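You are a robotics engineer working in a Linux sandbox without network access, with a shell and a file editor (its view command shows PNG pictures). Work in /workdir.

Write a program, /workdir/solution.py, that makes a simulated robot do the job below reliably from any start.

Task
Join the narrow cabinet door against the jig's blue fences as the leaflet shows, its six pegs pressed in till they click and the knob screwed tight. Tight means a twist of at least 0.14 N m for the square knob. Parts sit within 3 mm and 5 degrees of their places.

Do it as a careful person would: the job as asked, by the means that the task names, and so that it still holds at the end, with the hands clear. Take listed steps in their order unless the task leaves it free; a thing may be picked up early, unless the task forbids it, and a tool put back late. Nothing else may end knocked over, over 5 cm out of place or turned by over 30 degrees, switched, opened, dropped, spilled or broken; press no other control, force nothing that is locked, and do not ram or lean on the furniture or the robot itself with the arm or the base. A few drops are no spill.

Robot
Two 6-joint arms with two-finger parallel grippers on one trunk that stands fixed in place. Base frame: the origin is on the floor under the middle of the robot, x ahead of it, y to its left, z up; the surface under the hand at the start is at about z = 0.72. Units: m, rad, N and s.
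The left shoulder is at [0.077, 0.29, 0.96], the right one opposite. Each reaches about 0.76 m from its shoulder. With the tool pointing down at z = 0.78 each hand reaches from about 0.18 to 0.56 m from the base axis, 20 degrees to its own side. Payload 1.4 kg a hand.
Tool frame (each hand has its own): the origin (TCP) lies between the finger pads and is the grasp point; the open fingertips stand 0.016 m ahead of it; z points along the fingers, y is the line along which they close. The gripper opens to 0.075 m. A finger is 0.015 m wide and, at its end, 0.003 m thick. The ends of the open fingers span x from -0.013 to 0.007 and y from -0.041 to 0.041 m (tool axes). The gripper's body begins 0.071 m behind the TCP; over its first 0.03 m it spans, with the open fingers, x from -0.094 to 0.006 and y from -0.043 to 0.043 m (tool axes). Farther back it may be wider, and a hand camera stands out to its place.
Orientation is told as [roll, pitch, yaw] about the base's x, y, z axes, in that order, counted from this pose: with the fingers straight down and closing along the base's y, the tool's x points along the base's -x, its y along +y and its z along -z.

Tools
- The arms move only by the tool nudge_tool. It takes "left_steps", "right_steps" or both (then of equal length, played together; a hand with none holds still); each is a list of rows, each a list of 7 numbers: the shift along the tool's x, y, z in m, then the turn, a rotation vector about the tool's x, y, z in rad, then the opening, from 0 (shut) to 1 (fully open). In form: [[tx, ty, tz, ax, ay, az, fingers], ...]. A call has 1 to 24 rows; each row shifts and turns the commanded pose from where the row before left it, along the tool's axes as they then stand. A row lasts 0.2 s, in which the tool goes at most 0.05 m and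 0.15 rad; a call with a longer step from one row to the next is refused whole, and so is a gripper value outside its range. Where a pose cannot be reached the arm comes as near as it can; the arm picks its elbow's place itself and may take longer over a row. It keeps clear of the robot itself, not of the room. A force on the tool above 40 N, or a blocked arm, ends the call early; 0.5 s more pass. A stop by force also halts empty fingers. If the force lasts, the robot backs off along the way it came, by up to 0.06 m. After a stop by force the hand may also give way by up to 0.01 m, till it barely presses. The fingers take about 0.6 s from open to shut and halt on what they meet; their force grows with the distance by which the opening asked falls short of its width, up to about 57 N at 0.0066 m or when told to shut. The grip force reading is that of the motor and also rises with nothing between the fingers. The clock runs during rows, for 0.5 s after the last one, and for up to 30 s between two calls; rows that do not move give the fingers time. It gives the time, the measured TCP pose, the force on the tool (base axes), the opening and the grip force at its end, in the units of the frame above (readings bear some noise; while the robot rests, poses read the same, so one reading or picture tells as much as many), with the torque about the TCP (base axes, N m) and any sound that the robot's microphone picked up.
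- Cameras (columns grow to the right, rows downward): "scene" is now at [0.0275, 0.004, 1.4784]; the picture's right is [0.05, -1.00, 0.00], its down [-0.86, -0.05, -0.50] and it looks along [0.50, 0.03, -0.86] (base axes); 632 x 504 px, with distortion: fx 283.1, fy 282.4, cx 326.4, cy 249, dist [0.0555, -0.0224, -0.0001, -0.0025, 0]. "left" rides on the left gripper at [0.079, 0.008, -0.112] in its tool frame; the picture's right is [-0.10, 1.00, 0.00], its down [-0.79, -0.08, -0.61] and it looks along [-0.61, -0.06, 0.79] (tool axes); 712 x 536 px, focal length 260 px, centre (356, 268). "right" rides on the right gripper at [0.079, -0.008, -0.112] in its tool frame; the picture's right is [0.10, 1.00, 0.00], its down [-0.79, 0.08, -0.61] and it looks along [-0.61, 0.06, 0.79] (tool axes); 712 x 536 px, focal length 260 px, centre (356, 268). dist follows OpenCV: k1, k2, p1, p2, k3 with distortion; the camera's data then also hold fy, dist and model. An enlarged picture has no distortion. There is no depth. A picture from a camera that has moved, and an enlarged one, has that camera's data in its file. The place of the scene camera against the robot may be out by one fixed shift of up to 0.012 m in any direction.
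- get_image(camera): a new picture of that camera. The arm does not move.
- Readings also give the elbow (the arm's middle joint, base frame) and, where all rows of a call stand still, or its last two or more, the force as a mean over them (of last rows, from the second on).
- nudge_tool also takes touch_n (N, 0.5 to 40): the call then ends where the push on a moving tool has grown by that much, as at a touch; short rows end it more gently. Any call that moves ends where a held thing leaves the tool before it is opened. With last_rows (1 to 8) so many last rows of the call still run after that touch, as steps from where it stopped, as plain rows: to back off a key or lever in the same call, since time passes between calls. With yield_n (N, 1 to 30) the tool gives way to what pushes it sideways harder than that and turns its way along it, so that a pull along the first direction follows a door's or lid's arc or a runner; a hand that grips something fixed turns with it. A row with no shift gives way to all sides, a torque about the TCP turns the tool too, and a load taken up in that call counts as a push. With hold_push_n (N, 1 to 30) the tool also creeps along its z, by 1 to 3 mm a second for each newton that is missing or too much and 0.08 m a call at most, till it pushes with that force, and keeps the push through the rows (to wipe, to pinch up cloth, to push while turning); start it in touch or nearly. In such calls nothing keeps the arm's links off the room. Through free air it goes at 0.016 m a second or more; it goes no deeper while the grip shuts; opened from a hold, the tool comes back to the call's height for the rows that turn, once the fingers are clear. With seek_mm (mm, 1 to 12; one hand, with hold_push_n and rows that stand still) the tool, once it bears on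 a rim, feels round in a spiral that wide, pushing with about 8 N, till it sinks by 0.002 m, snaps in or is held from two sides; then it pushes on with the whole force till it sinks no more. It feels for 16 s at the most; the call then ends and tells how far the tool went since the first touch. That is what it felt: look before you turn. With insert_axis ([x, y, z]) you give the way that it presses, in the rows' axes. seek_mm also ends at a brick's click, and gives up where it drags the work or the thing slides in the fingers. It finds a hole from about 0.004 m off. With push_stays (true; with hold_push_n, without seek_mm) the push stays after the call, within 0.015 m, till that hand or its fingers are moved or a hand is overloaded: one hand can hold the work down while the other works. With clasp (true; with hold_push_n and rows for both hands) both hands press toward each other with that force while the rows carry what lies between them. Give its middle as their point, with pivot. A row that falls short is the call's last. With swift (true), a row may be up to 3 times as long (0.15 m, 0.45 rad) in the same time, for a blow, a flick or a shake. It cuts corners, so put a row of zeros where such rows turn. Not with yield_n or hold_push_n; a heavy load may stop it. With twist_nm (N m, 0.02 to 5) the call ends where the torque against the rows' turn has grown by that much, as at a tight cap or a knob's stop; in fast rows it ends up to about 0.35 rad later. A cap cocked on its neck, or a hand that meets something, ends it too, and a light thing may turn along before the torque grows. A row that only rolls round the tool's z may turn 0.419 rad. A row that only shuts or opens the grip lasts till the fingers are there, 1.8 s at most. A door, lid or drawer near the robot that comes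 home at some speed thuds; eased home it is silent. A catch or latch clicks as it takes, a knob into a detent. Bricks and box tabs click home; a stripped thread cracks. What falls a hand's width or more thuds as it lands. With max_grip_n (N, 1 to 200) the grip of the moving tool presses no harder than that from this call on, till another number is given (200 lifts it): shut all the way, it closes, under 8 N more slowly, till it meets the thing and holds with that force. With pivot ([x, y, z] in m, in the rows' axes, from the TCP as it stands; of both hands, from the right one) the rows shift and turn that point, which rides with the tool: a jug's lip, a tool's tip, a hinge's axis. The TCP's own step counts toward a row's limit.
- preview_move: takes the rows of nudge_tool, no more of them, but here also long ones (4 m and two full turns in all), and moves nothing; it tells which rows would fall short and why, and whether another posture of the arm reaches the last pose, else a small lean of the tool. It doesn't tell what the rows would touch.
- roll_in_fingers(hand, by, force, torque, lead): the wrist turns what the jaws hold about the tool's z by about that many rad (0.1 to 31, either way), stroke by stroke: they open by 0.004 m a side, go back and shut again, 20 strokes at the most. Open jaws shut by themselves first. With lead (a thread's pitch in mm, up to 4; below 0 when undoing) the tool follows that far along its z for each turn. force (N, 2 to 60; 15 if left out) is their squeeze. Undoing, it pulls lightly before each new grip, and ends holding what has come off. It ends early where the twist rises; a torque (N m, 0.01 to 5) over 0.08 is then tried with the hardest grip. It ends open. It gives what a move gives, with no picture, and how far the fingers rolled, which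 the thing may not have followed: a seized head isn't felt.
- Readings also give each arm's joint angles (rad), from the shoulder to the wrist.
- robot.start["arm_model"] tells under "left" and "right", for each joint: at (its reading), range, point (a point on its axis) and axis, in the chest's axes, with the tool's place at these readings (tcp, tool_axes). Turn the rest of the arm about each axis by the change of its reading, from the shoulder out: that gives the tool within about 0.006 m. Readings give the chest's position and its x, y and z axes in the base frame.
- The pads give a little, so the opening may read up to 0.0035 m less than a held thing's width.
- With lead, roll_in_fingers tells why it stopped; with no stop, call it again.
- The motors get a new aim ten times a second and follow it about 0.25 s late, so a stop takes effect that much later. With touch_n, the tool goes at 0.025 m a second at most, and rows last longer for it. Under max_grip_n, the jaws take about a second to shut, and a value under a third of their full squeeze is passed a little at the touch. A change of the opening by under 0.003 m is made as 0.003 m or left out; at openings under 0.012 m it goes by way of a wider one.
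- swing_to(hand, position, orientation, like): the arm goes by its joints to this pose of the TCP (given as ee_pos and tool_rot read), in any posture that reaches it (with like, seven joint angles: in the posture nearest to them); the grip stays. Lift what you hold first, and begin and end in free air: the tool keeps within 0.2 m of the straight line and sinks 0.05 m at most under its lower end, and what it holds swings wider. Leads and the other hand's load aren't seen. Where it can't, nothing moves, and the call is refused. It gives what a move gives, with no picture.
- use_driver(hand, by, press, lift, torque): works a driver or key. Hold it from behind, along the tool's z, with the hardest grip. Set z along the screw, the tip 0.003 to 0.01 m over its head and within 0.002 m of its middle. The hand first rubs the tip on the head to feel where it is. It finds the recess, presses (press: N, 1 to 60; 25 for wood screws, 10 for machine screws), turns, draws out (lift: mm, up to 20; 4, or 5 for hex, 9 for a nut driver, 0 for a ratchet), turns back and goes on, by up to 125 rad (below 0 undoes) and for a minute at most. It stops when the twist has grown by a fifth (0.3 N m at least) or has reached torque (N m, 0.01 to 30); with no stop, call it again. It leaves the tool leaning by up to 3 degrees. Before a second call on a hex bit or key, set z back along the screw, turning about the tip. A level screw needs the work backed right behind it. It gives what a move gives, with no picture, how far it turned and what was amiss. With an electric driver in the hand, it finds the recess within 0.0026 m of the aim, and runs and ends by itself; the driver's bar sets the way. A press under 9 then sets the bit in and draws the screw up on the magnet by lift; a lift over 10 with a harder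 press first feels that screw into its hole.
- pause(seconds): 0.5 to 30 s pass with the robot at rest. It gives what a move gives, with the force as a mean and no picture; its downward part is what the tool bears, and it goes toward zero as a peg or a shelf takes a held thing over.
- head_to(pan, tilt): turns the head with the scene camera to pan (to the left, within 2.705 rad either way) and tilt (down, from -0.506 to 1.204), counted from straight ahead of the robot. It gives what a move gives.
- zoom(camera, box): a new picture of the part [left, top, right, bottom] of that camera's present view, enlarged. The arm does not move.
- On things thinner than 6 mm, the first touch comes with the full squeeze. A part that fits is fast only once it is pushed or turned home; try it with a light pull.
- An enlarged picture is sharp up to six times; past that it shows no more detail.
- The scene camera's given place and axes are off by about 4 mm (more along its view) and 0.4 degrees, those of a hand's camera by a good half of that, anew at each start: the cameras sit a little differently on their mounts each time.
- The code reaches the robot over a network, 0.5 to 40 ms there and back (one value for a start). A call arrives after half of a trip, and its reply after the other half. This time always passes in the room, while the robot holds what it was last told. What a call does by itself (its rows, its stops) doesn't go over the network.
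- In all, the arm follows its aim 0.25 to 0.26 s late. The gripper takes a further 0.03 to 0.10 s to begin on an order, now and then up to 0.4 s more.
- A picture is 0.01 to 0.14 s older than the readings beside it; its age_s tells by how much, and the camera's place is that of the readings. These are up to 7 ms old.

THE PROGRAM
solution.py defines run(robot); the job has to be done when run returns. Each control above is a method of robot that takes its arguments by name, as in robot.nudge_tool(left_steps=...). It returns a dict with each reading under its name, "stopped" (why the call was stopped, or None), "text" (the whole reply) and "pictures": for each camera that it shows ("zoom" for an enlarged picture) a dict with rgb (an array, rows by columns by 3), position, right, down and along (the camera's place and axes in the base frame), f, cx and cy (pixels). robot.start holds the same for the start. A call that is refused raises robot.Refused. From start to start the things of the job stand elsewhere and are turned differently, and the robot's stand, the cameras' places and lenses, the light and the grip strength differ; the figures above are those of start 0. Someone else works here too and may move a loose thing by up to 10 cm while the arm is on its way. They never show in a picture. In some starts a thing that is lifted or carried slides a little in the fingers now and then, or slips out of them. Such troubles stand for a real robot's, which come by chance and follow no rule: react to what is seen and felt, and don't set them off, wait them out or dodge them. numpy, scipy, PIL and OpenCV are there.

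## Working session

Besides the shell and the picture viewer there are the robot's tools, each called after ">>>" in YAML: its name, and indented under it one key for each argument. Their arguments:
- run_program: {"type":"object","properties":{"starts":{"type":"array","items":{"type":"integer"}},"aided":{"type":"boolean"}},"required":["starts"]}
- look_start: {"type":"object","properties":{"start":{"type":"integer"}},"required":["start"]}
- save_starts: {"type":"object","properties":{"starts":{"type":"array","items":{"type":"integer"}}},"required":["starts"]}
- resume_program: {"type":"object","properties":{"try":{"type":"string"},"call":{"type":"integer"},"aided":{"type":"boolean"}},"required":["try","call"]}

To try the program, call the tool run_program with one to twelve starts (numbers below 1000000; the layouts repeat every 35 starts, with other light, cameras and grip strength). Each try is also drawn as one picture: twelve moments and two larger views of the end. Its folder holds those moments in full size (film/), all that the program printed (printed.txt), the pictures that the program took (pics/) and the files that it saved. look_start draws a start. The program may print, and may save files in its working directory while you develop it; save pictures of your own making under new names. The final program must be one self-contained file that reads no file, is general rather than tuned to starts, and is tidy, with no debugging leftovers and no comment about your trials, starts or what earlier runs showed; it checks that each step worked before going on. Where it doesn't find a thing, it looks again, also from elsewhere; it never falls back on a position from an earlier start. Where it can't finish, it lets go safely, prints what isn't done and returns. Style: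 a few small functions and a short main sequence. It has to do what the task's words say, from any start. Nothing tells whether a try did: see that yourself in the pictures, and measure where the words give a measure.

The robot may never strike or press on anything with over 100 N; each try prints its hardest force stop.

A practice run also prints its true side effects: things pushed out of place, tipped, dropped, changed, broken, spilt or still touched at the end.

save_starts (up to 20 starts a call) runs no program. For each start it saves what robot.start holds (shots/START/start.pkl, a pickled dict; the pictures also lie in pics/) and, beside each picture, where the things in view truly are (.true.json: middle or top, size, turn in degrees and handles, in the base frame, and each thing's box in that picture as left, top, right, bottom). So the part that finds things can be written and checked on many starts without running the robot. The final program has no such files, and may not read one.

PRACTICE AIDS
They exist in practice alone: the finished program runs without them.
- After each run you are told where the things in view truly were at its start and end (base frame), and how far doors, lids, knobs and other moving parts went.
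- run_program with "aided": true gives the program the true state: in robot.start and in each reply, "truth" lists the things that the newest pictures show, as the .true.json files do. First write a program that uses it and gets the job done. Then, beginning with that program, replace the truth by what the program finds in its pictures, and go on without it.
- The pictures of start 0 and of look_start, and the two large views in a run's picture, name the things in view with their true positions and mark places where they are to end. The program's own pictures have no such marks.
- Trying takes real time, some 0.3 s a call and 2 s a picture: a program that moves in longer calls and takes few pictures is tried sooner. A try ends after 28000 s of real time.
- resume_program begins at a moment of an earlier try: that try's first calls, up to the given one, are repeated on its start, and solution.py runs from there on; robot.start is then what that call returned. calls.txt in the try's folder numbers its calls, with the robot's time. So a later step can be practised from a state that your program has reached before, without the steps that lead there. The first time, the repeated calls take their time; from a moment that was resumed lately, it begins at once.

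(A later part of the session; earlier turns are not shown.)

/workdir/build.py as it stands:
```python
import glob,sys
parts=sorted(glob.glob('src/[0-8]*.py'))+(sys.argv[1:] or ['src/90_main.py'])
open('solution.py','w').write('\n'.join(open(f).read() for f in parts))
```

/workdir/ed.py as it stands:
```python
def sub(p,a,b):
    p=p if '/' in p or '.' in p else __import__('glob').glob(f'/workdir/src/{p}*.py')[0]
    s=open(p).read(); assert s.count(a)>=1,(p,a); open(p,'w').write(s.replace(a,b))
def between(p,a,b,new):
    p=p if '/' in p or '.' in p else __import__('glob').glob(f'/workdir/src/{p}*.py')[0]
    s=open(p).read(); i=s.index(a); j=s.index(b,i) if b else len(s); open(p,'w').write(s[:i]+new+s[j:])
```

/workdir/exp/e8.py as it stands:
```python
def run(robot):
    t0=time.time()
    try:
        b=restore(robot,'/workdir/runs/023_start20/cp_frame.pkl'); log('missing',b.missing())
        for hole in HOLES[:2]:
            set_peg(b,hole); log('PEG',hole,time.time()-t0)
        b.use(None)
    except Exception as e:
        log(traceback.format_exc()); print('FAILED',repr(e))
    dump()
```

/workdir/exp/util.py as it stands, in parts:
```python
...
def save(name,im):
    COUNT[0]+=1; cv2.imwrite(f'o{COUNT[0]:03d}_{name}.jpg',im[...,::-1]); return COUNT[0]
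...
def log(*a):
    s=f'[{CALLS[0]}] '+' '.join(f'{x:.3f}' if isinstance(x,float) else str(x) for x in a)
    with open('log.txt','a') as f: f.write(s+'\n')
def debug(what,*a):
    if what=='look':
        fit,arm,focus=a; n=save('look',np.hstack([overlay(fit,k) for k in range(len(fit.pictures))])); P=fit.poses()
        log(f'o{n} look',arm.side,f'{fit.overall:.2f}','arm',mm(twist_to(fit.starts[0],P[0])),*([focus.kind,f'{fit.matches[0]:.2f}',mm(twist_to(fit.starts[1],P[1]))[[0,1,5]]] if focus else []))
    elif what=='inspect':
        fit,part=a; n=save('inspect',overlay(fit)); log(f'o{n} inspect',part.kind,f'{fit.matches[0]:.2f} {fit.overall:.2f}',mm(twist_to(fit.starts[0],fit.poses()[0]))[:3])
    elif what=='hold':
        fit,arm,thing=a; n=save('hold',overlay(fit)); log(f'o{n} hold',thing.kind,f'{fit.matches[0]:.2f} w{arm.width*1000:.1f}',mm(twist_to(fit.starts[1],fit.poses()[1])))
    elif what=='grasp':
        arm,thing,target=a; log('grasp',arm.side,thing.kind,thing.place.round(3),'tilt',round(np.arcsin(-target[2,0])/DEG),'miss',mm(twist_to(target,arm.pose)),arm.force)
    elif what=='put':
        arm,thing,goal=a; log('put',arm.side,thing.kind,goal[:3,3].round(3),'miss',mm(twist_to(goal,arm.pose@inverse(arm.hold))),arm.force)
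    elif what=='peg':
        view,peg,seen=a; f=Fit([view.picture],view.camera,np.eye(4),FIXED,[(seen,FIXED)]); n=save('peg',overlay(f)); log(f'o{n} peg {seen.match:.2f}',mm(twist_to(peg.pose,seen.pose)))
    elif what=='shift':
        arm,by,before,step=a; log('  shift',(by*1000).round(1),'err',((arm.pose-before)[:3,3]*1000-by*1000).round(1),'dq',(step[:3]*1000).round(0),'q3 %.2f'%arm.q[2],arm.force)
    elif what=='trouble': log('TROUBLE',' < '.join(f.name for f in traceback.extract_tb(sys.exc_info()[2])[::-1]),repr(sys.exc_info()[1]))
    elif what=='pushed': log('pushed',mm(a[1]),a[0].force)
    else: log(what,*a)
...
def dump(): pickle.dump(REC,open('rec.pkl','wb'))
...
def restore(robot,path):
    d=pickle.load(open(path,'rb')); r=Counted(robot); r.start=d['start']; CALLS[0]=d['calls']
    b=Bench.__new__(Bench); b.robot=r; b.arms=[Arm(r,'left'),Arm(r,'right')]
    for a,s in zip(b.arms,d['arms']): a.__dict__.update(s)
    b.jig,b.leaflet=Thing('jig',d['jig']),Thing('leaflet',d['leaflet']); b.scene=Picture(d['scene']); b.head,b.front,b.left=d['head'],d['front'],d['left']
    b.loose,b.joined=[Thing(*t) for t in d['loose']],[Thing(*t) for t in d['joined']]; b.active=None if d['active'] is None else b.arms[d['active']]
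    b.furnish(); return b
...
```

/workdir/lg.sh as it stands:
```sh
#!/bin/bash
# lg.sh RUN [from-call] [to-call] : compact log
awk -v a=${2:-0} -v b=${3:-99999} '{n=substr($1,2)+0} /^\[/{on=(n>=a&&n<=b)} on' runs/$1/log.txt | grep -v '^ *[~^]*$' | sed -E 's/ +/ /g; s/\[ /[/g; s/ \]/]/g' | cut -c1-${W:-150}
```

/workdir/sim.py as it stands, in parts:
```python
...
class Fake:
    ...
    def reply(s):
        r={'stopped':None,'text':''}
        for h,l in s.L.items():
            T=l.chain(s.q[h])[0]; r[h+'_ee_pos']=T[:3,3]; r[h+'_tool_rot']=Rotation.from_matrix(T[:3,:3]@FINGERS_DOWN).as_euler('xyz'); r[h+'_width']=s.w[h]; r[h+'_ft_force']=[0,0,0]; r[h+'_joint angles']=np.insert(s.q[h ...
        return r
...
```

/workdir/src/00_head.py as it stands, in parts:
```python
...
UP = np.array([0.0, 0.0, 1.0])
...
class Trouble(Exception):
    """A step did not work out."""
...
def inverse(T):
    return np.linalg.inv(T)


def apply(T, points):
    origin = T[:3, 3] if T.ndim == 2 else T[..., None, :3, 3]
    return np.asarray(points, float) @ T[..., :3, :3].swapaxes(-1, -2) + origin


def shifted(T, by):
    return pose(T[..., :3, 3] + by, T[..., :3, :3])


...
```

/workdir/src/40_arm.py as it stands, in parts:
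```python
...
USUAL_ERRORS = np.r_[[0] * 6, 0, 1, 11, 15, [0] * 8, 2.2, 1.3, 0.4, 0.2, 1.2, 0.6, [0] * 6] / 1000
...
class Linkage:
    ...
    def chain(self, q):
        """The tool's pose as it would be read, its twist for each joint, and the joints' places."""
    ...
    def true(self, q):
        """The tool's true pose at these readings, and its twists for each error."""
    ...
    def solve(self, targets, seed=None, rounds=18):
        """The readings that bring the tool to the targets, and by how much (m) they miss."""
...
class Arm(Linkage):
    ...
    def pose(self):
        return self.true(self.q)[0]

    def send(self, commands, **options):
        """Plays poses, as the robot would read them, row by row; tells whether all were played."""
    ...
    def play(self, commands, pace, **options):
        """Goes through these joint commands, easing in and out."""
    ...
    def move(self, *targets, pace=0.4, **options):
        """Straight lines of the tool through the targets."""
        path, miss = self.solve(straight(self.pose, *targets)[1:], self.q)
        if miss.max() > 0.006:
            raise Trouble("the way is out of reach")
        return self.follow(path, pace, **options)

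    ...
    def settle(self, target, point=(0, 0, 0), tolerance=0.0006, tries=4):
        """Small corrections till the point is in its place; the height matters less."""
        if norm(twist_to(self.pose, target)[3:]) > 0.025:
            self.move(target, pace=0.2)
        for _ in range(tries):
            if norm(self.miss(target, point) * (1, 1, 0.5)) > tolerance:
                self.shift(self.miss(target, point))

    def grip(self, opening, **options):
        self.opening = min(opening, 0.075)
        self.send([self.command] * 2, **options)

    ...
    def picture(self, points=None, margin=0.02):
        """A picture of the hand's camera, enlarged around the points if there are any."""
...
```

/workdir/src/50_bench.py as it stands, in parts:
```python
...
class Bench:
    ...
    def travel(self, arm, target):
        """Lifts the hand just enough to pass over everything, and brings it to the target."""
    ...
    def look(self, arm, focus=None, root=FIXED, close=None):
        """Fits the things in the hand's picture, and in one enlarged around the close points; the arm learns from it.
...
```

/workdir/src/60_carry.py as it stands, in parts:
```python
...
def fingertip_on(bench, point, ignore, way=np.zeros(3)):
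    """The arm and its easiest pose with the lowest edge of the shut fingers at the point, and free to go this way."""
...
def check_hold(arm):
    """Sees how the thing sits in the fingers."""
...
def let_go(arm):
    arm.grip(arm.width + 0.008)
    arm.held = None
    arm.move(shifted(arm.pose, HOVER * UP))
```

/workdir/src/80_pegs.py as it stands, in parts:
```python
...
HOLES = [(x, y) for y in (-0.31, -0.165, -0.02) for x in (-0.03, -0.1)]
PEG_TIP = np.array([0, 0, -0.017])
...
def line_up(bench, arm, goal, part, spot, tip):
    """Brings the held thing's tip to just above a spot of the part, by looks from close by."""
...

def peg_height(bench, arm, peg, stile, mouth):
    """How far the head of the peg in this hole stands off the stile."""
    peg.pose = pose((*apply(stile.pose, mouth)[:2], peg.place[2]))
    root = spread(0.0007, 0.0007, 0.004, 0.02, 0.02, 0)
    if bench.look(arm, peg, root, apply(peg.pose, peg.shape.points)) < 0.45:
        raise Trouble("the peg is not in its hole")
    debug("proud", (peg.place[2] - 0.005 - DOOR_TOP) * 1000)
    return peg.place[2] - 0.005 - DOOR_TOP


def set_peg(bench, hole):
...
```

```bash
cd /workdir && W=420 ./lg.sh 025_start20 | grep -v '  shift' | head -64
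```

```text
[445] missing []
[445] plan peg right 2.830 2.703
[447] o1 look right 0.80 arm [1.4 -0.1 0.2 -0. -0. -0.]
[447] o2 peg 0.85 [0.4 0.1 0. 0. 0. -0.4]
[450] shift [1.8 -0.4 1.8] err [1.1 0.6 0.4] dq [-1. -2. -3.] q3 1.68 [-0.5 -0.1 -1.3]
[451] shift [-1.1 -0.6 -0.4] err [-1.8 -0.1 -1.4] dq [-1. -2. 4.] q3 1.69 [2.5 -0.3 -1.]
[453] o3 look right 0.84 arm [-0.1 -0.1 -0.1 -0.1 -0.1 -0.] peg 0.76 [0.1 0.1 0.]
[454] shift [2. 0.3 -10.5] err [0.1 0.3 -0.2] dq [-0. 37. -24.] q3 1.67 [-0.7 0. 0.7]
[454] grasp right peg [0.55 -0.22 0.74] tilt 30 miss [0.1 0.3 -0.2 -0.2 0.9 0.1] [-0.7 0. 0.7]
[457] o4 hold peg 0.84 w12.6 [0.3 0.1 1.1 -0.1 1.9 0.]
[459] o5 look right 0.83 arm [0.7 0.6 1.6 0.1 -0.1 -0.1]
[460] o6 hold peg 0.81 w12.6 [-0.2 0.1 0.5 0.1 -0.7 -0.1]
[462] shift [1.7 -0.1 0.4] err [0.3 -0.1 -0.8] dq [-1. 3. -7.] q3 0.92 [0.1 0.4 0.1]
[463] shift [-0.4 0.1 0.8] err [0.2 0.1 -0.5] dq [0. -3. 3.] q3 0.92 [1.9 0.8 -1.1]
[465] o7 look right 0.86 arm [-0.6 -0.5 -1.9 -0.1 0.1 0.] stile 0.89 [-0.2 0.4 0.]
[465] line [0.17 0.75 -1.02]
[466] shift [0.2 0.8 2.] err [0.1 1. -0.1] dq [1. -4. 1.] q3 0.91 [1.4 0.8 -1.3]
[467] shift [-0.2 -1. 0.1] err [-0.9 -0.6 -2.] dq [-1. -2. 3.] q3 0.92 [2.7 0.9 -1.1]
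[468] shift [1.1 0.7 2.] err [-0.6 -0.2 0.7] dq [0. -2. -3.] q3 0.92 [-0.2 0.7 0.2]
[470] o8 look right 0.86 arm [-0.2 -0.6 0.3 -0. 0. 0.] stile 0.91 [-0.1 0. 0.]
[470] line [0.52 0.56 -3.95]
[471] shift [0.5 0.6 -0.9] err [-1. -0.4 0.1] dq [0. 5. -5.] q3 0.92 [1.4 -0.1 1.]
[472] shift [1.1 0.5 -0.1] err [-0.8 -0.1 0.5] dq [-0. 4. -6.] q3 0.92 [-1.9 -1. -0.5]
[473] shift [0.8 0.1 -0.5] err [-0.6 -0.3 0.2] dq [-0. 4. -5.] q3 0.92 [-3.3 -1.3 0.2]
[475] o9 look right 0.87 arm [0.5 -0.3 0.7 0. -0. -0.] stile 0.91 [-0.1 -0. 0.]
[475] line [0.19 0.33 -3.69]
[476] > the right tool went since the first touch: [0.0058, 0.0041, -0.0141] | stopped in row 2 (right hand): it sank and bears again, or is held from two sides; the commanded pose is now the measured one
[477] sought [5.71 4.39 -18.53 21.53 -41.15 3.67] [0.1 0.3 5.3] ['stopped', 'text', 'time', 'left_ee_pos', 'left_tool_rot', 'left_ft_force', 'left_moment', 'left_width', 'left_grip_force', 'left_joint angles', 'left_elbow', 'right_ee_pos', 'right_tool_rot', 'right_ft_force', 'right_moment', 'right_width', 'right_grip_force', 'right_joint angles', 'right_elbow', 'chest position', 'chest axes', 'head pan, tilt', 'pictu
[479] o10 hold peg 0.33 w12.6 [-0.2 -0.1 0. -0. -3.2 -0.]
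[479] o11 hold peg 0.40 w12.6 [-1.2 -0.2 -3.5 -0.7 -34.1 0.4]
[480] o12 look right 0.87 arm [0.1 -0.4 0.1 0. 0.1 -0.]
[480] tip [6.84 4.33 -14.33] [-0.04 -0.02 1.] [0.2 -1. 3.2]
[481] shift [0. 0. 19.3] err [-4.8 -1.7 -7.6] dq [0. -54. 35.] q3 1.01 [1. -0.1 -3.6]
[482] o13 hold peg 0.39 w12.6 [-0.7 0. -0.1 0.1 -6. -0.]
[482] o14 hold peg 0.64 w12.6 [-3.9 -0. -5.5 -1. 11.3 0.5]
[485] shift [5.7 3.5 4.5] err [-2.6 -1. -3.6] dq [1. 6. -23.] q3 1.32 [-2.5 -1.2 -1.]
[486] shift [2.5 1. 3.6] err [-3. -1.3 -1.4] dq [-0. -2. -7.] q3 1.30 [1.1 1.7 -2.7]
[487] shift [3.2 1.4 1.5] err [-2.8 -1.8 -3.7] dq [-0. 5. -13.] q3 1.29 [-2.6 -2.4 -2.1]
[489] o15 look right 0.59 arm [0.1 0.5 -0.5 -0.1 0.2 -0.1] stile 0.58 [0.4 0.1 0.]
[489] line [3.37 1.7 1.25]
[491] shift [6.5 3.3 6.3] err [-3.6 -2.1 -3.4] dq [0. 2. -23.] q3 1.32 [-2.8 -1.6 -2.4]
[492] shift [3.6 2.1 3.4] err [-0.1 0.7 0.1] dq [1. 2. -13.] q3 1.30 [-1.9 -0.8 0.2]
[493] shift [-0.1 -0.8 -0.2] err [-0.1 -1.5 -0.8] dq [-1. -1. 2.] q3 1.30 [1.9 0.4 -0.7]
[495] o16 look right 0.46 arm [-0.3 -0.1 0.9 0.1 0.1 -0.2] stile 0.36 [-1.3 -0.2 -0.1]
[495] line [0.43 1.62 -3.]
[497] shift [1.5 1.8 3.] err [1. 0.5 0.7] dq [2. -3. -5.] q3 1.34 [-0.2 -0.7 -1.5]
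[498] shift [-1.2 -0.6 -0.8] err [-2.3 -1.4 -2.5] dq [-0. -1. 5.] q3 1.35 [2. 0.8 -0.7]
[499] shift [2.6 1.5 2.6] err [-1.1 -0.9 -0.9] dq [0. 1. -9.] q3 1.34 [-2.3 -1.1 1.]
[501] o17 look right 0.45 arm [-0.1 -1.1 0.9 0. 0.1 -0.1] stile 0.34 [-1.9 -0.3 -0.]
[501] line [1.09 1.73 -2.8]
[502] shift [1.1 1.7 0.2] err [1.1 -0.3 1.3] dq [2. 4. -8.] q3 1.34 [-2.4 -1.2 0.3]
[503] shift [-1.2 0.2 -1.3] err [-1.7 -0.6 -2.2] dq [1. 1. 3.] q3 1.34 [1.1 0.3 -0.6]
[504] shift [1.9 0.6 2.3] err [0.5 0.3 0.5] dq [-0. -1. -5.] q3 1.34 [0.1 0.8 -1.]
[506] o18 look right 0.45 arm [0.2 -0.3 0.1 -0. 0.2 -0.1] stile 0.33 [-1.9 -0. -0.1]
[506] line [-0.73 -0.13 -3.6]
[507] shift [-0.7 -0.1 -0.6] err [-3.7 -2.3 -4.7] dq [0. -0. 2.] q3 1.35 [0.3 0.5 0.3]
[508] shift [4. 2.4 4.8] err [0.4 0.4 0.5] dq [1. -1. -13.] q3 1.34 [-0.2 -1.5 0.]
[509] shift [-0.7 -0.5 -0.6] err [-1.1 -0.6 -1.6] dq [-0. -1. 3.] q3 1.34 [2.5 1.4 -0.9]
[511] o19 look right 0.47 arm [0.6 -0.1 0.3 0. -0. -0.1] stile 0.40 [-1.2 -0.2 -0.1]
[511] line [0.76 0.77 -1.6]
[512] > the right tool went since the first touch: [0.0097, 0.0053, -0.0073] | stopped in row 2 (right hand): it sank and bears again, or is held from two sides; the commanded pose is now the measured one
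[513] sought [12.74 7.96 -10.04 90.7 -194.31 4.16] [-1.1 -0.7 1.9] ['stopped', 'text', 'time', 'left_ee_pos', 'left_tool_rot', 'left_ft_force', 'left_moment', 'left_width', 'left_grip_force', 'left_joint angles', 'left_elbow', 'right_ee_pos', 'right_tool_rot', 'right_ft_force', 'right_moment', 'right_width', 'right_grip_force', 'right_joint angles', 'right_elbow', 'chest position', 'chest axes', 'head pan, tilt', 'pi
[515] o20 hold peg 0.46 w12.6 [0.8 0.3 0.8 -0. 0.3 0.]
[515] o21 hold peg 0.61 w12.6 [0.5 -0.2 -6.4 -2.5 -15.4 1.]
```

```bash
cd /workdir && python3 - <<'E'
import cv2,numpy as np
r='runs/025_start20/'
a=cv2.imread(r+'o009_look.jpg')[:,712:]; b=cv2.imread(r+'o010_hold.jpg'); c=cv2.imread(r+'o014_hold.jpg'); d=cv2.imread(r+'o012_look.jpg')[:,:712]
cv2.imwrite('tmp/m.png',cv2.resize(np.vstack([np.hstack([a,b]),np.hstack([d,c])]),None,fx=.8,fy=.8,interpolation=cv2.INTER_AREA))
E
```

```text
(no output)
```

View /workdir/tmp/m.png

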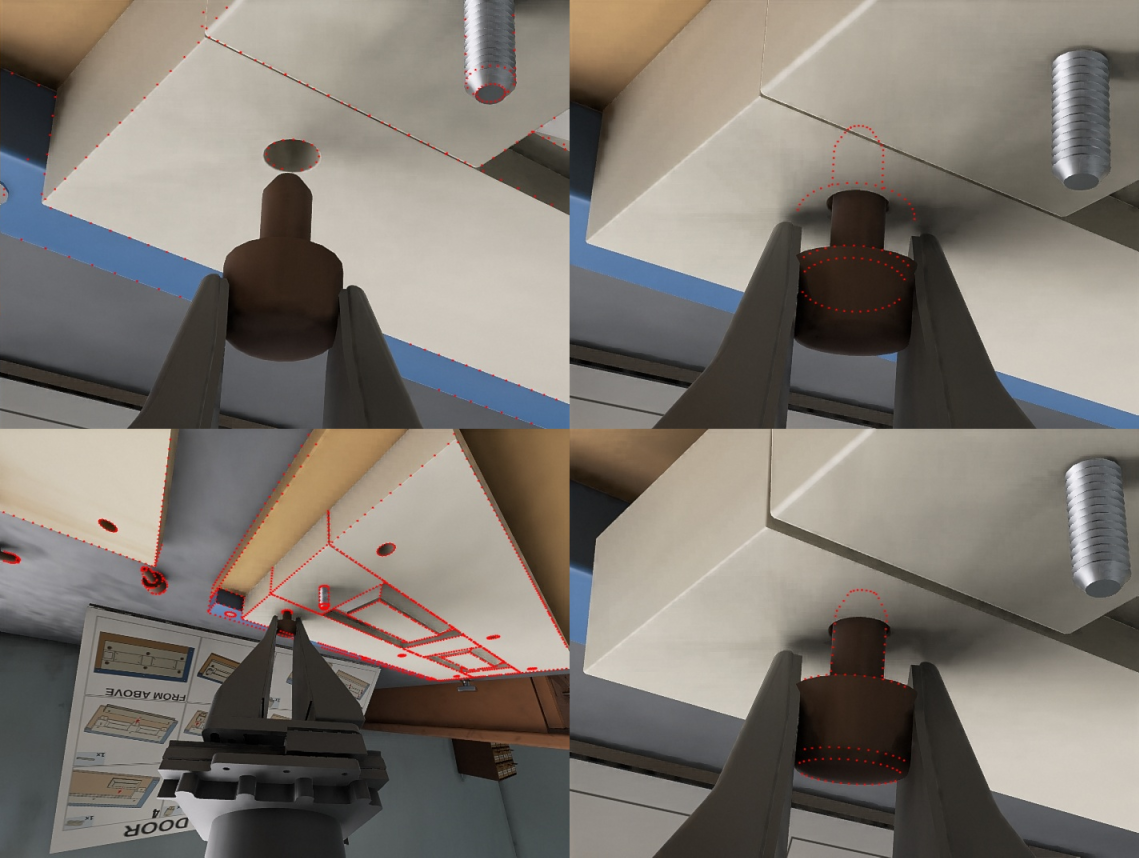

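```bash
cd /workdir
cat > exp/e9.py <<'E'
def insert_peg(bench, arm, goal, stile, mouth):
    peg = arm.held
    bench.travel(arm, shifted(goal @ arm.hold, 0.025 * UP))
    bench.look(arm); check_hold(arm); arm.grip(0.0,max_grip_n=200)
    arm.move(shifted(goal @ arm.hold, 0.011 * UP), pace=0.3, touch_n=12)
    tip = line_up(bench, arm, goal, stile, mouth, PEG_TIP)
    hole=apply(stile.pose,mouth); c=arm.q+arm.lead; ims=[]
    for k in range(26):
        at=apply(arm.pose,tip)-hole
        S=arm.true(arm.q)[1][:3,:3]
        c=c+np.r_[np.linalg.solve(S,np.r_[-0.5*at[:2],-0.001]),0,0,0]
        T=arm.chain(c)[0]; arm.send([T]*3)
        at=apply(arm.pose,tip)-hole
        log(k,'at',(at*1000).round(1),'cmd-read',((T-arm.read)[:3,3]*1000).round(1),'lead',(arm.lead*1000).round(0),'F',np.array(arm.reply['right_mean force']),arm.reply['right_moment'])
        if k%3==2: ims.append(cv2.resize(arm.picture(hole+np.outer((0,.015),UP),0.008).rgb,None,fx=.5,fy=.5,interpolation=cv2.INTER_AREA))
        if arm.force[2]>32 or 'heard' in arm.reply['text']: break
    ims.append(cv2.resize(arm.picture(hole+np.outer((0,.015),UP),0.008).rgb,None,fx=.5,fy=.5,interpolation=cv2.INTER_AREA))
    log(list(arm.reply)[20:])
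    while len(ims)%3: ims.append(ims[0]*0)
    save('steps',np.vstack([np.hstack(ims[i:i+3]) for i in range(0,len(ims),3)]))
    raise Trouble('end')
def run(robot):
    try:
        b=restore(robot,'/workdir/runs/023_start20/cp_frame.pkl')
        set_peg(b,HOLES[0])
    except Exception as e:
        log(repr(e)); print('FAILED',repr(e))
    dump()
E
python3 build.py exp/util.py exp/e9.py
```

```text
(no output)
```

>>> resume_program:
  try: "023_start20"
  call: 445

```text
start 20: the program ran to its end; ended at 657 s after 58 calls; force stops 0; side effects: cd peg2 is still touched; picture: runs/026_start20/film.png
truly, at the start (base frame, m): door stile middle [0.412, 0.113, 0.729], turned -91.0 degrees; door stile middle [0.339, 0.1, 0.729], turned 94.0 degrees; door rail middle [0.525, 0.454, 0.729], turned -93.0 degrees; door rail middle [0.659, 0.377, 0.729], turned 144.0 degrees; knob rail middle [0.407, 0.398, 0.735], turned -125.0 degrees; raised panel middle [0.566, -0.322, 0.729], turned 42.0 degrees; raised panel middle [0.428, -0.269, 0.729], turned -43.0 degrees; walnut peg middle [0.452, -0.114, 0.727], turned -171.0 degrees; walnut peg middle [0.513, -0.181, 0.727], turned 109.0 degrees; walnut peg middle [0.55, -0.226, 0.737], turned -90.0 degrees; walnut peg middle [0.655, -0.116, 0.727], turned -154.0 degrees; walnut peg middle [0.6, -0.18, 0.737], turned -90.0 degrees; walnut peg middle [0.692, -0.203, 0.727], turned 99.0 degrees; square knob middle [0.646, 0.479, 0.732], turned -8.0 degrees; peg holder middle [0.575, -0.18, 0.729], turned -90.0 degrees
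truly, at the end (base frame, m): door stile middle [0.604, 0.11, 0.741], turned -90.0 degrees; door stile middle [0.516, 0.11, 0.741], turned 90.0 degrees; door rail middle [0.56, 0.11, 0.741], turned -90.0 degrees; door rail middle [0.56, 0.255, 0.741], turned 90.0 degrees; knob rail middle [0.56, -0.035, 0.747], turned -90.0 degrees; raised panel middle [0.561, 0.038, 0.741], turned 90.0 degrees; raised panel middle [0.56, 0.183, 0.741], turned -90.0 degrees; walnut peg middle [0.452, -0.114, 0.727], turned -171.0 degrees; walnut peg middle [0.513, -0.181, 0.727], turned 109.0 degrees; walnut peg middle [0.595, -0.035, 0.755], turned -75.0 degrees; walnut peg middle [0.655, -0.116, 0.727], turned -154.0 degrees; walnut peg middle [0.601, -0.18, 0.737], turned -89.0 degrees; walnut peg middle [0.692, -0.203, 0.727], turned 99.0 degrees; square knob middle [0.646, 0.479, 0.732], turned -8.0 degrees; peg holder middle [0.576, -0.18, 0.729], turned -89.0 degrees; leaflet middle [0.825, 0.054, 0.853], turned -83.0 degrees
FAILED Trouble('end')
```

```bash
cd /workdir && W=170 ./lg.sh 026_start20 | grep -v '  *shift' | tail -34; ls runs/026_start20/*steps*
```

```text
[456] grasp right peg [0.55 -0.22 0.74] tilt 30 miss [0.6 1.1 0.4 -0.1 0.9 0.1] [1.4 0.7 -1.5]
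[459] o4 hold peg 0.88 w12.6 [0. 0.1 0.8 0. 1.2 -0.]
[461] o5 look right 0.83 arm [0.2 0.8 0.7 0.1 0. -0.]
[462] o6 hold peg 0.83 w12.6 [-0.3 0. 0.4 -0. 0.4 -0.]
[468] o7 look right 0.86 arm [-0.1 -0. -0.2 -0. -0.1 0.] stile 0.90 [-0.3 0.4 0.]
[468] line [-0.27 0.01 -3.19]
[469] 0 at [-0.6 -0.4 2.2] cmd-read [0.6 -0.7 1.8] lead [-2. -4. 1. 0. -0. -0.] F [2.04 1.23 -0.41] [-0.01, 0.0, -0.01]
[470] 1 at [0.6 -0.1 3.3] cmd-read [-0.1 -0.7 -0.] lead [-1. -2. 3. -1. 0. 0.] F [-1.19 -0.46 -0.13] [-0.01, 0.0, -0.07]
[471] 2 at [0.6 -0.4 2.8] cmd-read [-0.4 -0.3 -0.6] lead [-0. 1. 0. 1. 0. 0.] F [-0.25 -0.07 0.01] [0.01, 0.01, -0.01]
[473] 3 at [0.4 -0.2 2.7] cmd-read [-0.4 -0.6 -1.5] lead [-1. 3. -1. 2. -0. -0.] F [-1.86 -0.87 0.08] [0.0, 0.01, 0.02]
[474] 4 at [0.1 -0.8 2.] cmd-read [-0.4 0.4 -1.6] lead [1. 5. -4. 3. 0. 1.] F [0.22 0.29 0.67] [-0.04, 0.03, 0.06]
[475] 5 at [0.1 -0.6 1.8] cmd-read [-0.3 0.4 -2.2] lead [1. 6. -4. 1. -1. -1.] F [-1.36 -0.68 0.44] [0.03, 0.01, 0.02]
[477] 6 at [-0.3 -0.6 0.8] cmd-read [0.1 0.5 -2.3] lead [1. 10. -11. 5. -1. -1.] F [-2.42 -1.41 0.33] [-0.01, 0.01, 0.01]
[478] 7 at [0.3 -0.4 -1.2] cmd-read [-0.4 0.7 -1.3] lead [1. 4. -3. 2. -1. -1.] F [-2.99 -1.27 0.2] [-0.01, 0.01, 0.01]
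[479] 8 at [0.2 -0.4 -1.5] cmd-read [-0.4 0.8 -2.1] lead [1. 7. -7. 3. -1. -2.] F [-0.78 -0.37 0.66] [0.01, 0.04, 0.04]
[481] 9 at [0.2 0.4 -2.4] cmd-read [-0.2 -0.6 -2.1] lead [-1. 7. -7. 6. -1. -2.] F [-1.71 -0.31 1.09] [-0.01, 0.0, 0.01]
[482] 10 at [0.3 0.3 -3.3] cmd-read [-0.5 -0.2 -2.2] lead [1. 4. -1. 0. 2. -1.] F [-2.52 -1.05 1.5] [-0.01, 0.02, -0.05]
[483] 11 at [0.1 0.5 -3.6] cmd-read [-0.5 -0.6 -2.9] lead [0. 6. -2. 1. 3. 0.] F [-1.31 -0.34 2.34] [0.01, -0.01, 0.0]
[485] 12 at [0.2 0.2 -3.9] cmd-read [-0.7 -0.4 -3.5] lead [1. 8. -4. 3. 2. -1.] F [-2.21 -1.15 3.3] [-0.04, 0.03, -0.02]
[486] 13 at [0.3 0.1 -4.8] cmd-read [-1. -0.2 -3.7] lead [1. 9. -6. 5. 2. -0.] F [-0.01 -0.12 5.24] [-0.03, 0.03, -0.02]
[487] 14 at [-0.1 0.5 -5.2] cmd-read [-0.5 -1.3 -4.4] lead [-1. 5. 6. -7. 3. -1.] F [-2.94 -1.19 4.32] [0.0, 0.0, 0.0]
[489] 15 at [0. 0.5 -5.8] cmd-read [-0.7 -1.4 -4.8] lead [-1. 8. 2. -3. 3. -1.] F [-1.71 -0.62 6.31] [-0.01, 0.03, 0.01]
[490] 16 at [-0. 0.1 -6.5] cmd-read [-0.8 -0.9 -5.4] lead [0. 11. -4. 1. 3. -0.] F [-0.82 0.04 6.99] [-0.04, 0.05, 0.03]
[491] 17 at [-0.1 0.2 -6.6] cmd-read [-0.6 -1.1 -6.] lead [-0. 12. -2. -2. 3. -1.] F [-2.93 -1.22 7.21] [-0.01, 0.04, 0.0]
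[493] 18 at [-0.2 0.3 -6.7] cmd-read [-0.4 -1.4 -6.9] lead [-1. 15. -4. -2. 2. -1.] F [-2.5 -1.29 7.18] [-0.04, 0.08, -0.02]
[494] 19 at [-0.2 0.3 -6.8] cmd-read [-0.3 -1.7 -7.8] lead [-2. 17. -5. -2. 2. -1.] F [-2.24 -0.96 7.7] [-0.07, 0.08, 0.0]
[495] 20 at [0. -0. -8.5] cmd-read [-0.8 -1.1 -7.1] lead [-0. 17. -8. 1. 3. -0.] F [-4.04 -1.82 7.14] [-0.04, 0.04, -0.01]
[497] 21 at [0.1 0.2 -8.7] cmd-read [-0.7 -1.5 -7.9] lead [-1. 15. -0. -6. 2. -1.] F [-5.33 -2.65 7.63] [0.0, 0.06, 0.03]
[498] 22 at [0.1 0. -8.9] cmd-read [-0.8 -1.3 -8.8] lead [-1. 17. -2. -5. 2. -0.] F [-3.21 -1.48 8.78] [-0.03, 0.08, -0.02]
[499] 23 at [0.2 -0. -9.5] cmd-read [-1. -1.2 -9.2] lead [-0. 18. -3. -5. 2. -0.] F [-2.45 -0.98 10.23] [-0.02, 0.1, 0.0]
[501] 24 at [0.2 -0.1 -9.7] cmd-read [-1.2 -1. -10.] lead [0. 21. -5. -4. 3. 0.] F [-2.51 -0.91 10.63] [-0.06, 0.08, 0.04]
[502] 25 at [0.1 -0.2 -10.4] cmd-read [-1.3 -0.8 -10.3] lead [1. 17. 4. -12. 4. 1.] F [-5.26 -2.52 11.84] [-0.08, 0.09, -0.01]
[503] ['right_elbow', "right joints allow a turn about the tool's z of", 'chest position', 'chest axes', 'head pan, tilt', 'pictures']
[503] Trouble('end')
runs/026_start20/o008_steps.jpg
```

View /workdir/runs/026_start20/o008_steps.jpg

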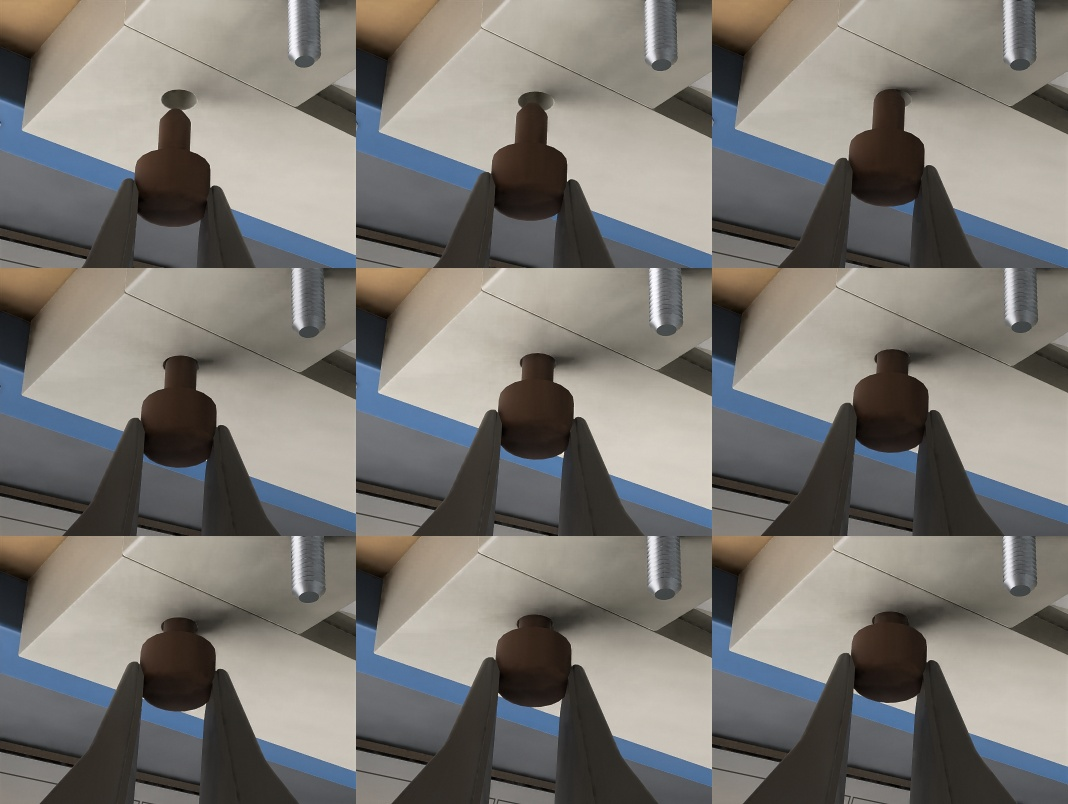

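```bash
cd /workdir && python3 - <<'E'
from ed import *
sub('40','''    def grip(self, opening''','''    def bearing(self, point):
        """Where a point that rides on the tool is, with the links bent by the upward force on it."""
        twists = self.true(self.q)[1][:3, 1:5]
        return apply(self.pose, point) + twists @ (USUAL_ERRORS[6:10] * twists[2] * max(0.0, self.force[2] - 1))

    def press(self, point, spot, force):
        """Drives a point of the tool straight down to the spot, or till it pushes this hard; tells whether it clicked."""
        command, clicked = self.q + self.lead, False
        for _ in range(60):
            miss = spot - self.bearing(point)
            debug("press", self, miss)
            if miss[2] > 0 or self.force[2] > force or clicked:
                break
            slope, by = self.true(self.q)[1][:3, :3], np.r_[miss[:2].clip(-0.002, 0.002) / 2, -0.001 - self.force[2].clip(0, 8) / 8000]
            command[:3] += np.linalg.solve(slope.T @ slope + 2e-4 * np.eye(3), slope.T @ by)
            if not self.send([self.chain(command)[0]] * 2):
                raise Trouble("the hand was stopped while it pressed")
            clicked = "click" in self.reply.get("heard", "")
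        self.play([self.q], 0.5)
        return clicked

    def grip(self, opening''')
between('80','def insert_peg','def peg_height','''def insert_peg(bench, arm, goal, stile, mouth):
    """Presses the held peg into the hole, as deep as the fingers allow, and lets go; tells whether it clicked."""
    peg = arm.held
    bench.travel(arm, shifted(goal @ arm.hold, 0.025 * UP))
    arm.grip(0.0, max_grip_n=200)
    bench.look(arm)
    check_hold(arm)
    arm.move(shifted(goal @ arm.hold, 0.011 * UP), pace=0.3, touch_n=12)
    tip = line_up(bench, arm, goal, stile, mouth, PEG_TIP)
    clicked = arm.press(tip, apply(stile.pose, mouth) - 0.008 * UP, 20)
    peg.pose = pose(apply(stile.pose, mouth) + 0.009 * UP)
    let_go(arm)
    return clicked


def press_peg(bench, peg, stile, mouth):
    """Presses on the standing peg's head till it sits on the stile."""
    for force in (32, 35, 35):
        top = apply(stile.pose, mouth) + 0.01 * UP
        arm, seated = fingertip_on(bench, top, [peg])
        arm.opening, edge = 0.0, apply(inverse(seated), top)
        bench.travel(arm, shifted(seated, 0.022 * UP))
        proud = peg_height(bench, arm, peg, stile, mouth)
        arm.move(shifted(seated, (proud + 0.004) * UP), pace=0.3)
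        arm.settle(shifted(seated, (proud + 0.003) * UP), edge)
        clicked = arm.press(edge, top - 0.01 * UP, force)
        debug("clicked", clicked)
        arm.move(shifted(arm.pose, 0.022 * UP))
        if peg_height(bench, arm, peg, stile, mouth) < 0.0008:
            return
    raise Trouble("the peg does not go home")


''')
sub('exp/util.py',"    elif what=='hold':","""    elif what=='press':
        arm,miss=a; log('  press',(miss*1000).round(1),'flex',((arm.bearing((0,0,0))-arm.pose[:3,3])*1000).round(1),arm.force,arm.reply.get('heard',''))
    elif what=='hold':""")
E
python3 build.py exp/util.py exp/e8.py
```

```text
(no output)
```

>>> resume_program:
  try: "023_start20"
  call: 445

```text
start 20: the program ran to its end; ended at 794 s after 208 calls; force stops 0; side effects: none; picture: runs/027_start20/film.png
truly, at the start (base frame, m): door stile middle [0.412, 0.113, 0.729], turned -91.0 degrees; door stile middle [0.339, 0.1, 0.729], turned 94.0 degrees; door rail middle [0.525, 0.454, 0.729], turned -93.0 degrees; door rail middle [0.659, 0.377, 0.729], turned 144.0 degrees; knob rail middle [0.407, 0.398, 0.735], turned -125.0 degrees; raised panel middle [0.566, -0.322, 0.729], turned 42.0 degrees; raised panel middle [0.428, -0.269, 0.729], turned -43.0 degrees; walnut peg middle [0.452, -0.114, 0.727], turned -171.0 degrees; walnut peg middle [0.513, -0.181, 0.727], turned 109.0 degrees; walnut peg middle [0.55, -0.226, 0.737], turned -90.0 degrees; walnut peg middle [0.655, -0.116, 0.727], turned -154.0 degrees; walnut peg middle [0.6, -0.18, 0.737], turned -90.0 degrees; walnut peg middle [0.692, -0.203, 0.727], turned 99.0 degrees; square knob middle [0.646, 0.479, 0.732], turned -8.0 degrees; peg holder middle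 [0.575, -0.18, 0.729], turned -90.0 degrees
truly, at the end (base frame, m): door stile middle [0.604, 0.11, 0.741], turned -90.0 degrees; door stile middle [0.516, 0.11, 0.741], turned 90.0 degrees; door rail middle [0.56, 0.11, 0.741], turned -90.0 degrees; door rail middle [0.56, 0.255, 0.741], turned 90.0 degrees; knob rail middle [0.56, -0.035, 0.747], turned -90.0 degrees; raised panel middle [0.561, 0.038, 0.741], turned 90.0 degrees; raised panel middle [0.56, 0.183, 0.741], turned -90.0 degrees; walnut peg middle [0.452, -0.114, 0.727], turned -171.0 degrees; walnut peg middle [0.513, -0.181, 0.727], turned 109.0 degrees; walnut peg middle [0.596, -0.034, 0.755], turned -74.0 degrees; walnut peg middle [0.655, -0.116, 0.727], turned -154.0 degrees; walnut peg middle [0.601, -0.18, 0.737], turned -89.0 degrees; walnut peg middle [0.692, -0.203, 0.727], turned 99.0 degrees; square knob middle [0.646, 0.479, 0.732], turned -8.0 degrees; peg holder middle [0.576, -0.18, 0.729], turned -89.0 degrees; leaflet middle [0.825, 0.054, 0.853], turned -83.0 degrees
FAILED Trouble('the peg does not go home')
```

```bash
cd /workdir && W=130 ./lg.sh 027_start20 | grep -v '  *shift' | sed -n '8,75p'
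```

```text
[460] o5 look right 0.82 arm [-0.1 0.6 0.7 0. -0. -0.]
[461] o6 hold peg 0.87 w12.2 [-0.1 0. 0.1 -0.1 0.1 0.]
[467] o7 look right 0.84 arm [0.5 -0.5 -0. 0. -0.1 -0.1] stile 0.88 [-0.3 0.4 0.]
[467] line [-3.94 -0.81 -6.13]
[470] o8 look right 0.86 arm [0. -1.4 -0.1 -0. 0. -0.1] stile 0.90 [-0.1 -0.1 -0.]
[470] line [-0.01 0.69 -2.51]
[475] o9 look right 0.86 arm [-0.1 -0.1 -0. -0. -0. -0.] stile 0.92 [0.1 0.1 0.]
[475] line [-1.72 -1.03 -5.4]
[480] o10 look right 0.86 arm [-0.1 -0.3 -0. 0. 0. -0.] stile 0.91 [-0. 0. 0.]
[480] line [1.87 0.73 -1.01]
[485] o11 look right 0.86 arm [0.5 0.2 0.6 0. -0. -0.] stile 0.89 [-0.1 -0. 0.]
[485] line [-0.99 -0.63 -5.02]
[485] press [-1. -0.6 -13.] flex [0. 0. 0.] [-3.3 -1.7 0.4] 
[486] press [-0.4 0. -11.8] flex [0. 0. 0.] [1.3 -0.5 0.3] 
[487] press [1.9 0.8 -9.4] flex [0. 0. 0.] [0.1 0.6 1.1] 
[488] press [0.8 0.3 -8.7] flex [0. 0. 0.] [-2.9 -2.6 0.1] 
[489] press [0.1 0.1 -8.] flex [0. 0. 0.] [-3.2 -1.2 0.4] 
[490] press [-0.3 -0.2 -7.9] flex [0. 0. 0.] [-1. 0.2 0.4] 
[491] press [0.3 0. -7.1] flex [0. 0. 0.] [0.2 0.9 1.1] 
[492] press [0.3 -0. -6.] flex [0. 0. 0.] [-0.4 -0.2 0.9] 
[493] press [0. 0.2 -5.5] flex [0. 0. 0.] [0.1 -0.1 0.6] 
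[494] press [-0.4 -0. -4.6] flex [0.4 0.2 0.3] [-3.7 -1.3 2.6] 
[495] press [-0.8 -0.4 -4.2] flex [0.6 0.3 0.4] [-4.8 -1.3 3.4] 
[496] press [-0.7 -0.3 -2.8] flex [1.3 0.7 0.9] [-0.5 0. 6.1] 
[497] press [-1.3 -0.6 -3.] flex [1.2 0.7 0.8] [-4.6 -3. 5.7] 
[498] press [-1.3 -0.7 -1.4] flex [1.5 0.8 1.] [-1.3 -0.3 6.8] 
[499] press [-1.2 -0.8 -0.6] flex [1.3 0.7 0.8] [-5.1 -2.6 6.] 
[500] press [-2.8 -1.4 -0.5] flex [2.6 1.4 1.7] [-1.2 -1. 11.2] 
[501] press [-1.7 -0.6 1.6] flex [2.3 1.2 1.5] [-3.9 -2.7 10.] 
[507] o12 look right 0.83 arm [0.8 -2. -0.1 -0.1 0. -0.2] peg 0.80 [0.1 0.1 0.]
[507] proud 4.469
[512] press [0.2 0.9 -16.] flex [0. 0. 0.] [1.5 0.7 -0.7] 
[513] press [1.2 1.4 -15.] flex [0. 0. 0.] [1.1 -0.4 -1.] 
[514] press [-0.9 -0.2 -17.5] flex [0. 0. 0.] [-1.4 -0.7 0.1] 
[515] press [0.7 0.9 -15.3] flex [0. 0. 0.] [1.3 0.6 -0.7] 
[516] press [-0.9 -0. -17.2] flex [0. 0. 0.] [-2.6 -2.1 1.] 
[517] press [-0.1 0.4 -15.9] flex [0. 0. 0.] [-2.5 -1.4 -0.2] 
[518] press [-1. -0.3 -16.6] flex [0. 0. 0.] [-0.8 -0.2 0.2] 
[519] press [-0.1 0. -15.4] flex [0. 0. 0.] [0. 0.2 0.7] 
[520] press [-0. 0.2 -14.9] flex [0. 0. 0.] [-2.5 -0.4 -0.3] 
[521] press [-2.1 -0.7 -14.5] flex [0.1 0.1 0.1] [-3.5 -1.3 1.4] 
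[522] press [-4.3 -2.5 -14.6] flex [1.1 0.6 0.8] [-0.6 -0.2 5.3] 
[523] press [-4.1 -2. -13.4] flex [1.2 0.6 0.8] [-2.2 -0.7 5.5] 
[524] press [-4.6 -2.4 -13.6] flex [1.8 1. 1.2] [1.6 0.3 7.9] 
[525] press [-5.4 -2.5 -13.7] flex [2.3 1.3 1.6] [0.5 -0.4 9.9] 
[526] press [-4.3 -2. -12.7] flex [1.1 0.6 0.8] [-3.2 -1.8 5.3] 
[527] press [-5.2 -2.6 -12.8] flex [2.6 1.4 1.8] [0. 0.5 11.] 
[528] press [-4.8 -2.3 -12.3] flex [2.2 1.2 1.5] [-1.7 -1.7 9.4] 
[529] press [-5.9 -2.7 -12.4] flex [3.2 1.7 2.2] [-1.3 -0.2 13.2] 
[530] press [-6.3 -2.8 -12.5] flex [3.6 1.9 2.4] [-1.9 -0.6 14.5] 
[531] press [-6.7 -2.5 -12.1] flex [4.1 2.2 2.7] [-1.4 -0.1 16.4] 
[532] press [-7.1 -2.7 -12.8] flex [3.8 2.1 2.5] [-4.2 -1.4 15.3] 
[533] press [-7.3 -2.8 -12.8] flex [4.1 2.2 2.8] [-3.6 -1.5 16.7] 
[534] press [-7.7 -3.1 -11.4] flex [5.3 2.9 3.6] [-3.8 -1. 21.1] 
[535] press [-8. -3.4 -12.] flex [5.3 2.9 3.6] [-4.9 -0.7 21.1] 
[536] press [-7.9 -3.1 -12.2] flex [5.1 2.8 3.4] [-5. -0.2 20.6] 
[537] press [-8.2 -3.2 -10.8] flex [6.1 3.3 4.1] [-4.7 -0.8 24.] 
[538] press [-8.8 -3.6 -11.8] flex [6.1 3.3 4.1] [-5.5 -1.9 24.3] 
[539] press [-7. -2.8 -8.7] flex [6.3 3.5 4.2] [-5.4 -1.4 25.5] 
[540] press [-8. -3.4 -10.] flex [6.7 3.8 4.5] [-6.4 -2.2 27.] 
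[541] press [-7.4 -3.1 -8.9] flex [6.9 3.9 4.6] [-6.1 -1.8 27.8] 
[542] press [-7. -2.9 -6.7] flex [7.1 4. 4.7] [-5.5 -1.7 28.7] 
[543] press [-6.1 -2.5 -4.3] flex [7.1 4. 4.7] [-5.6 -1.7 28.3] 
[544] press [-5.8 -2.3 -3.9] flex [6.8 3.8 4.5] [-5.5 -1.8 27.4] 
[545] press [-6. -2.4 -3.2] flex [7.1 4.1 4.7] [-6.2 -2.4 29.1] 
[546] press [-5.9 -2.4 -2.2] flex [7.6 4.3 5.] [-6.9 -2.7 30.8] 
[547] press [-6. -2.2 -2.4] flex [7.2 4.1 4.7] [-7.7 -2. 29.6] 
[548] press [-6.2 -2.4 -1.2] flex [8.3 4.9 5.5] [-7.9 -2.2 33.9] 
```

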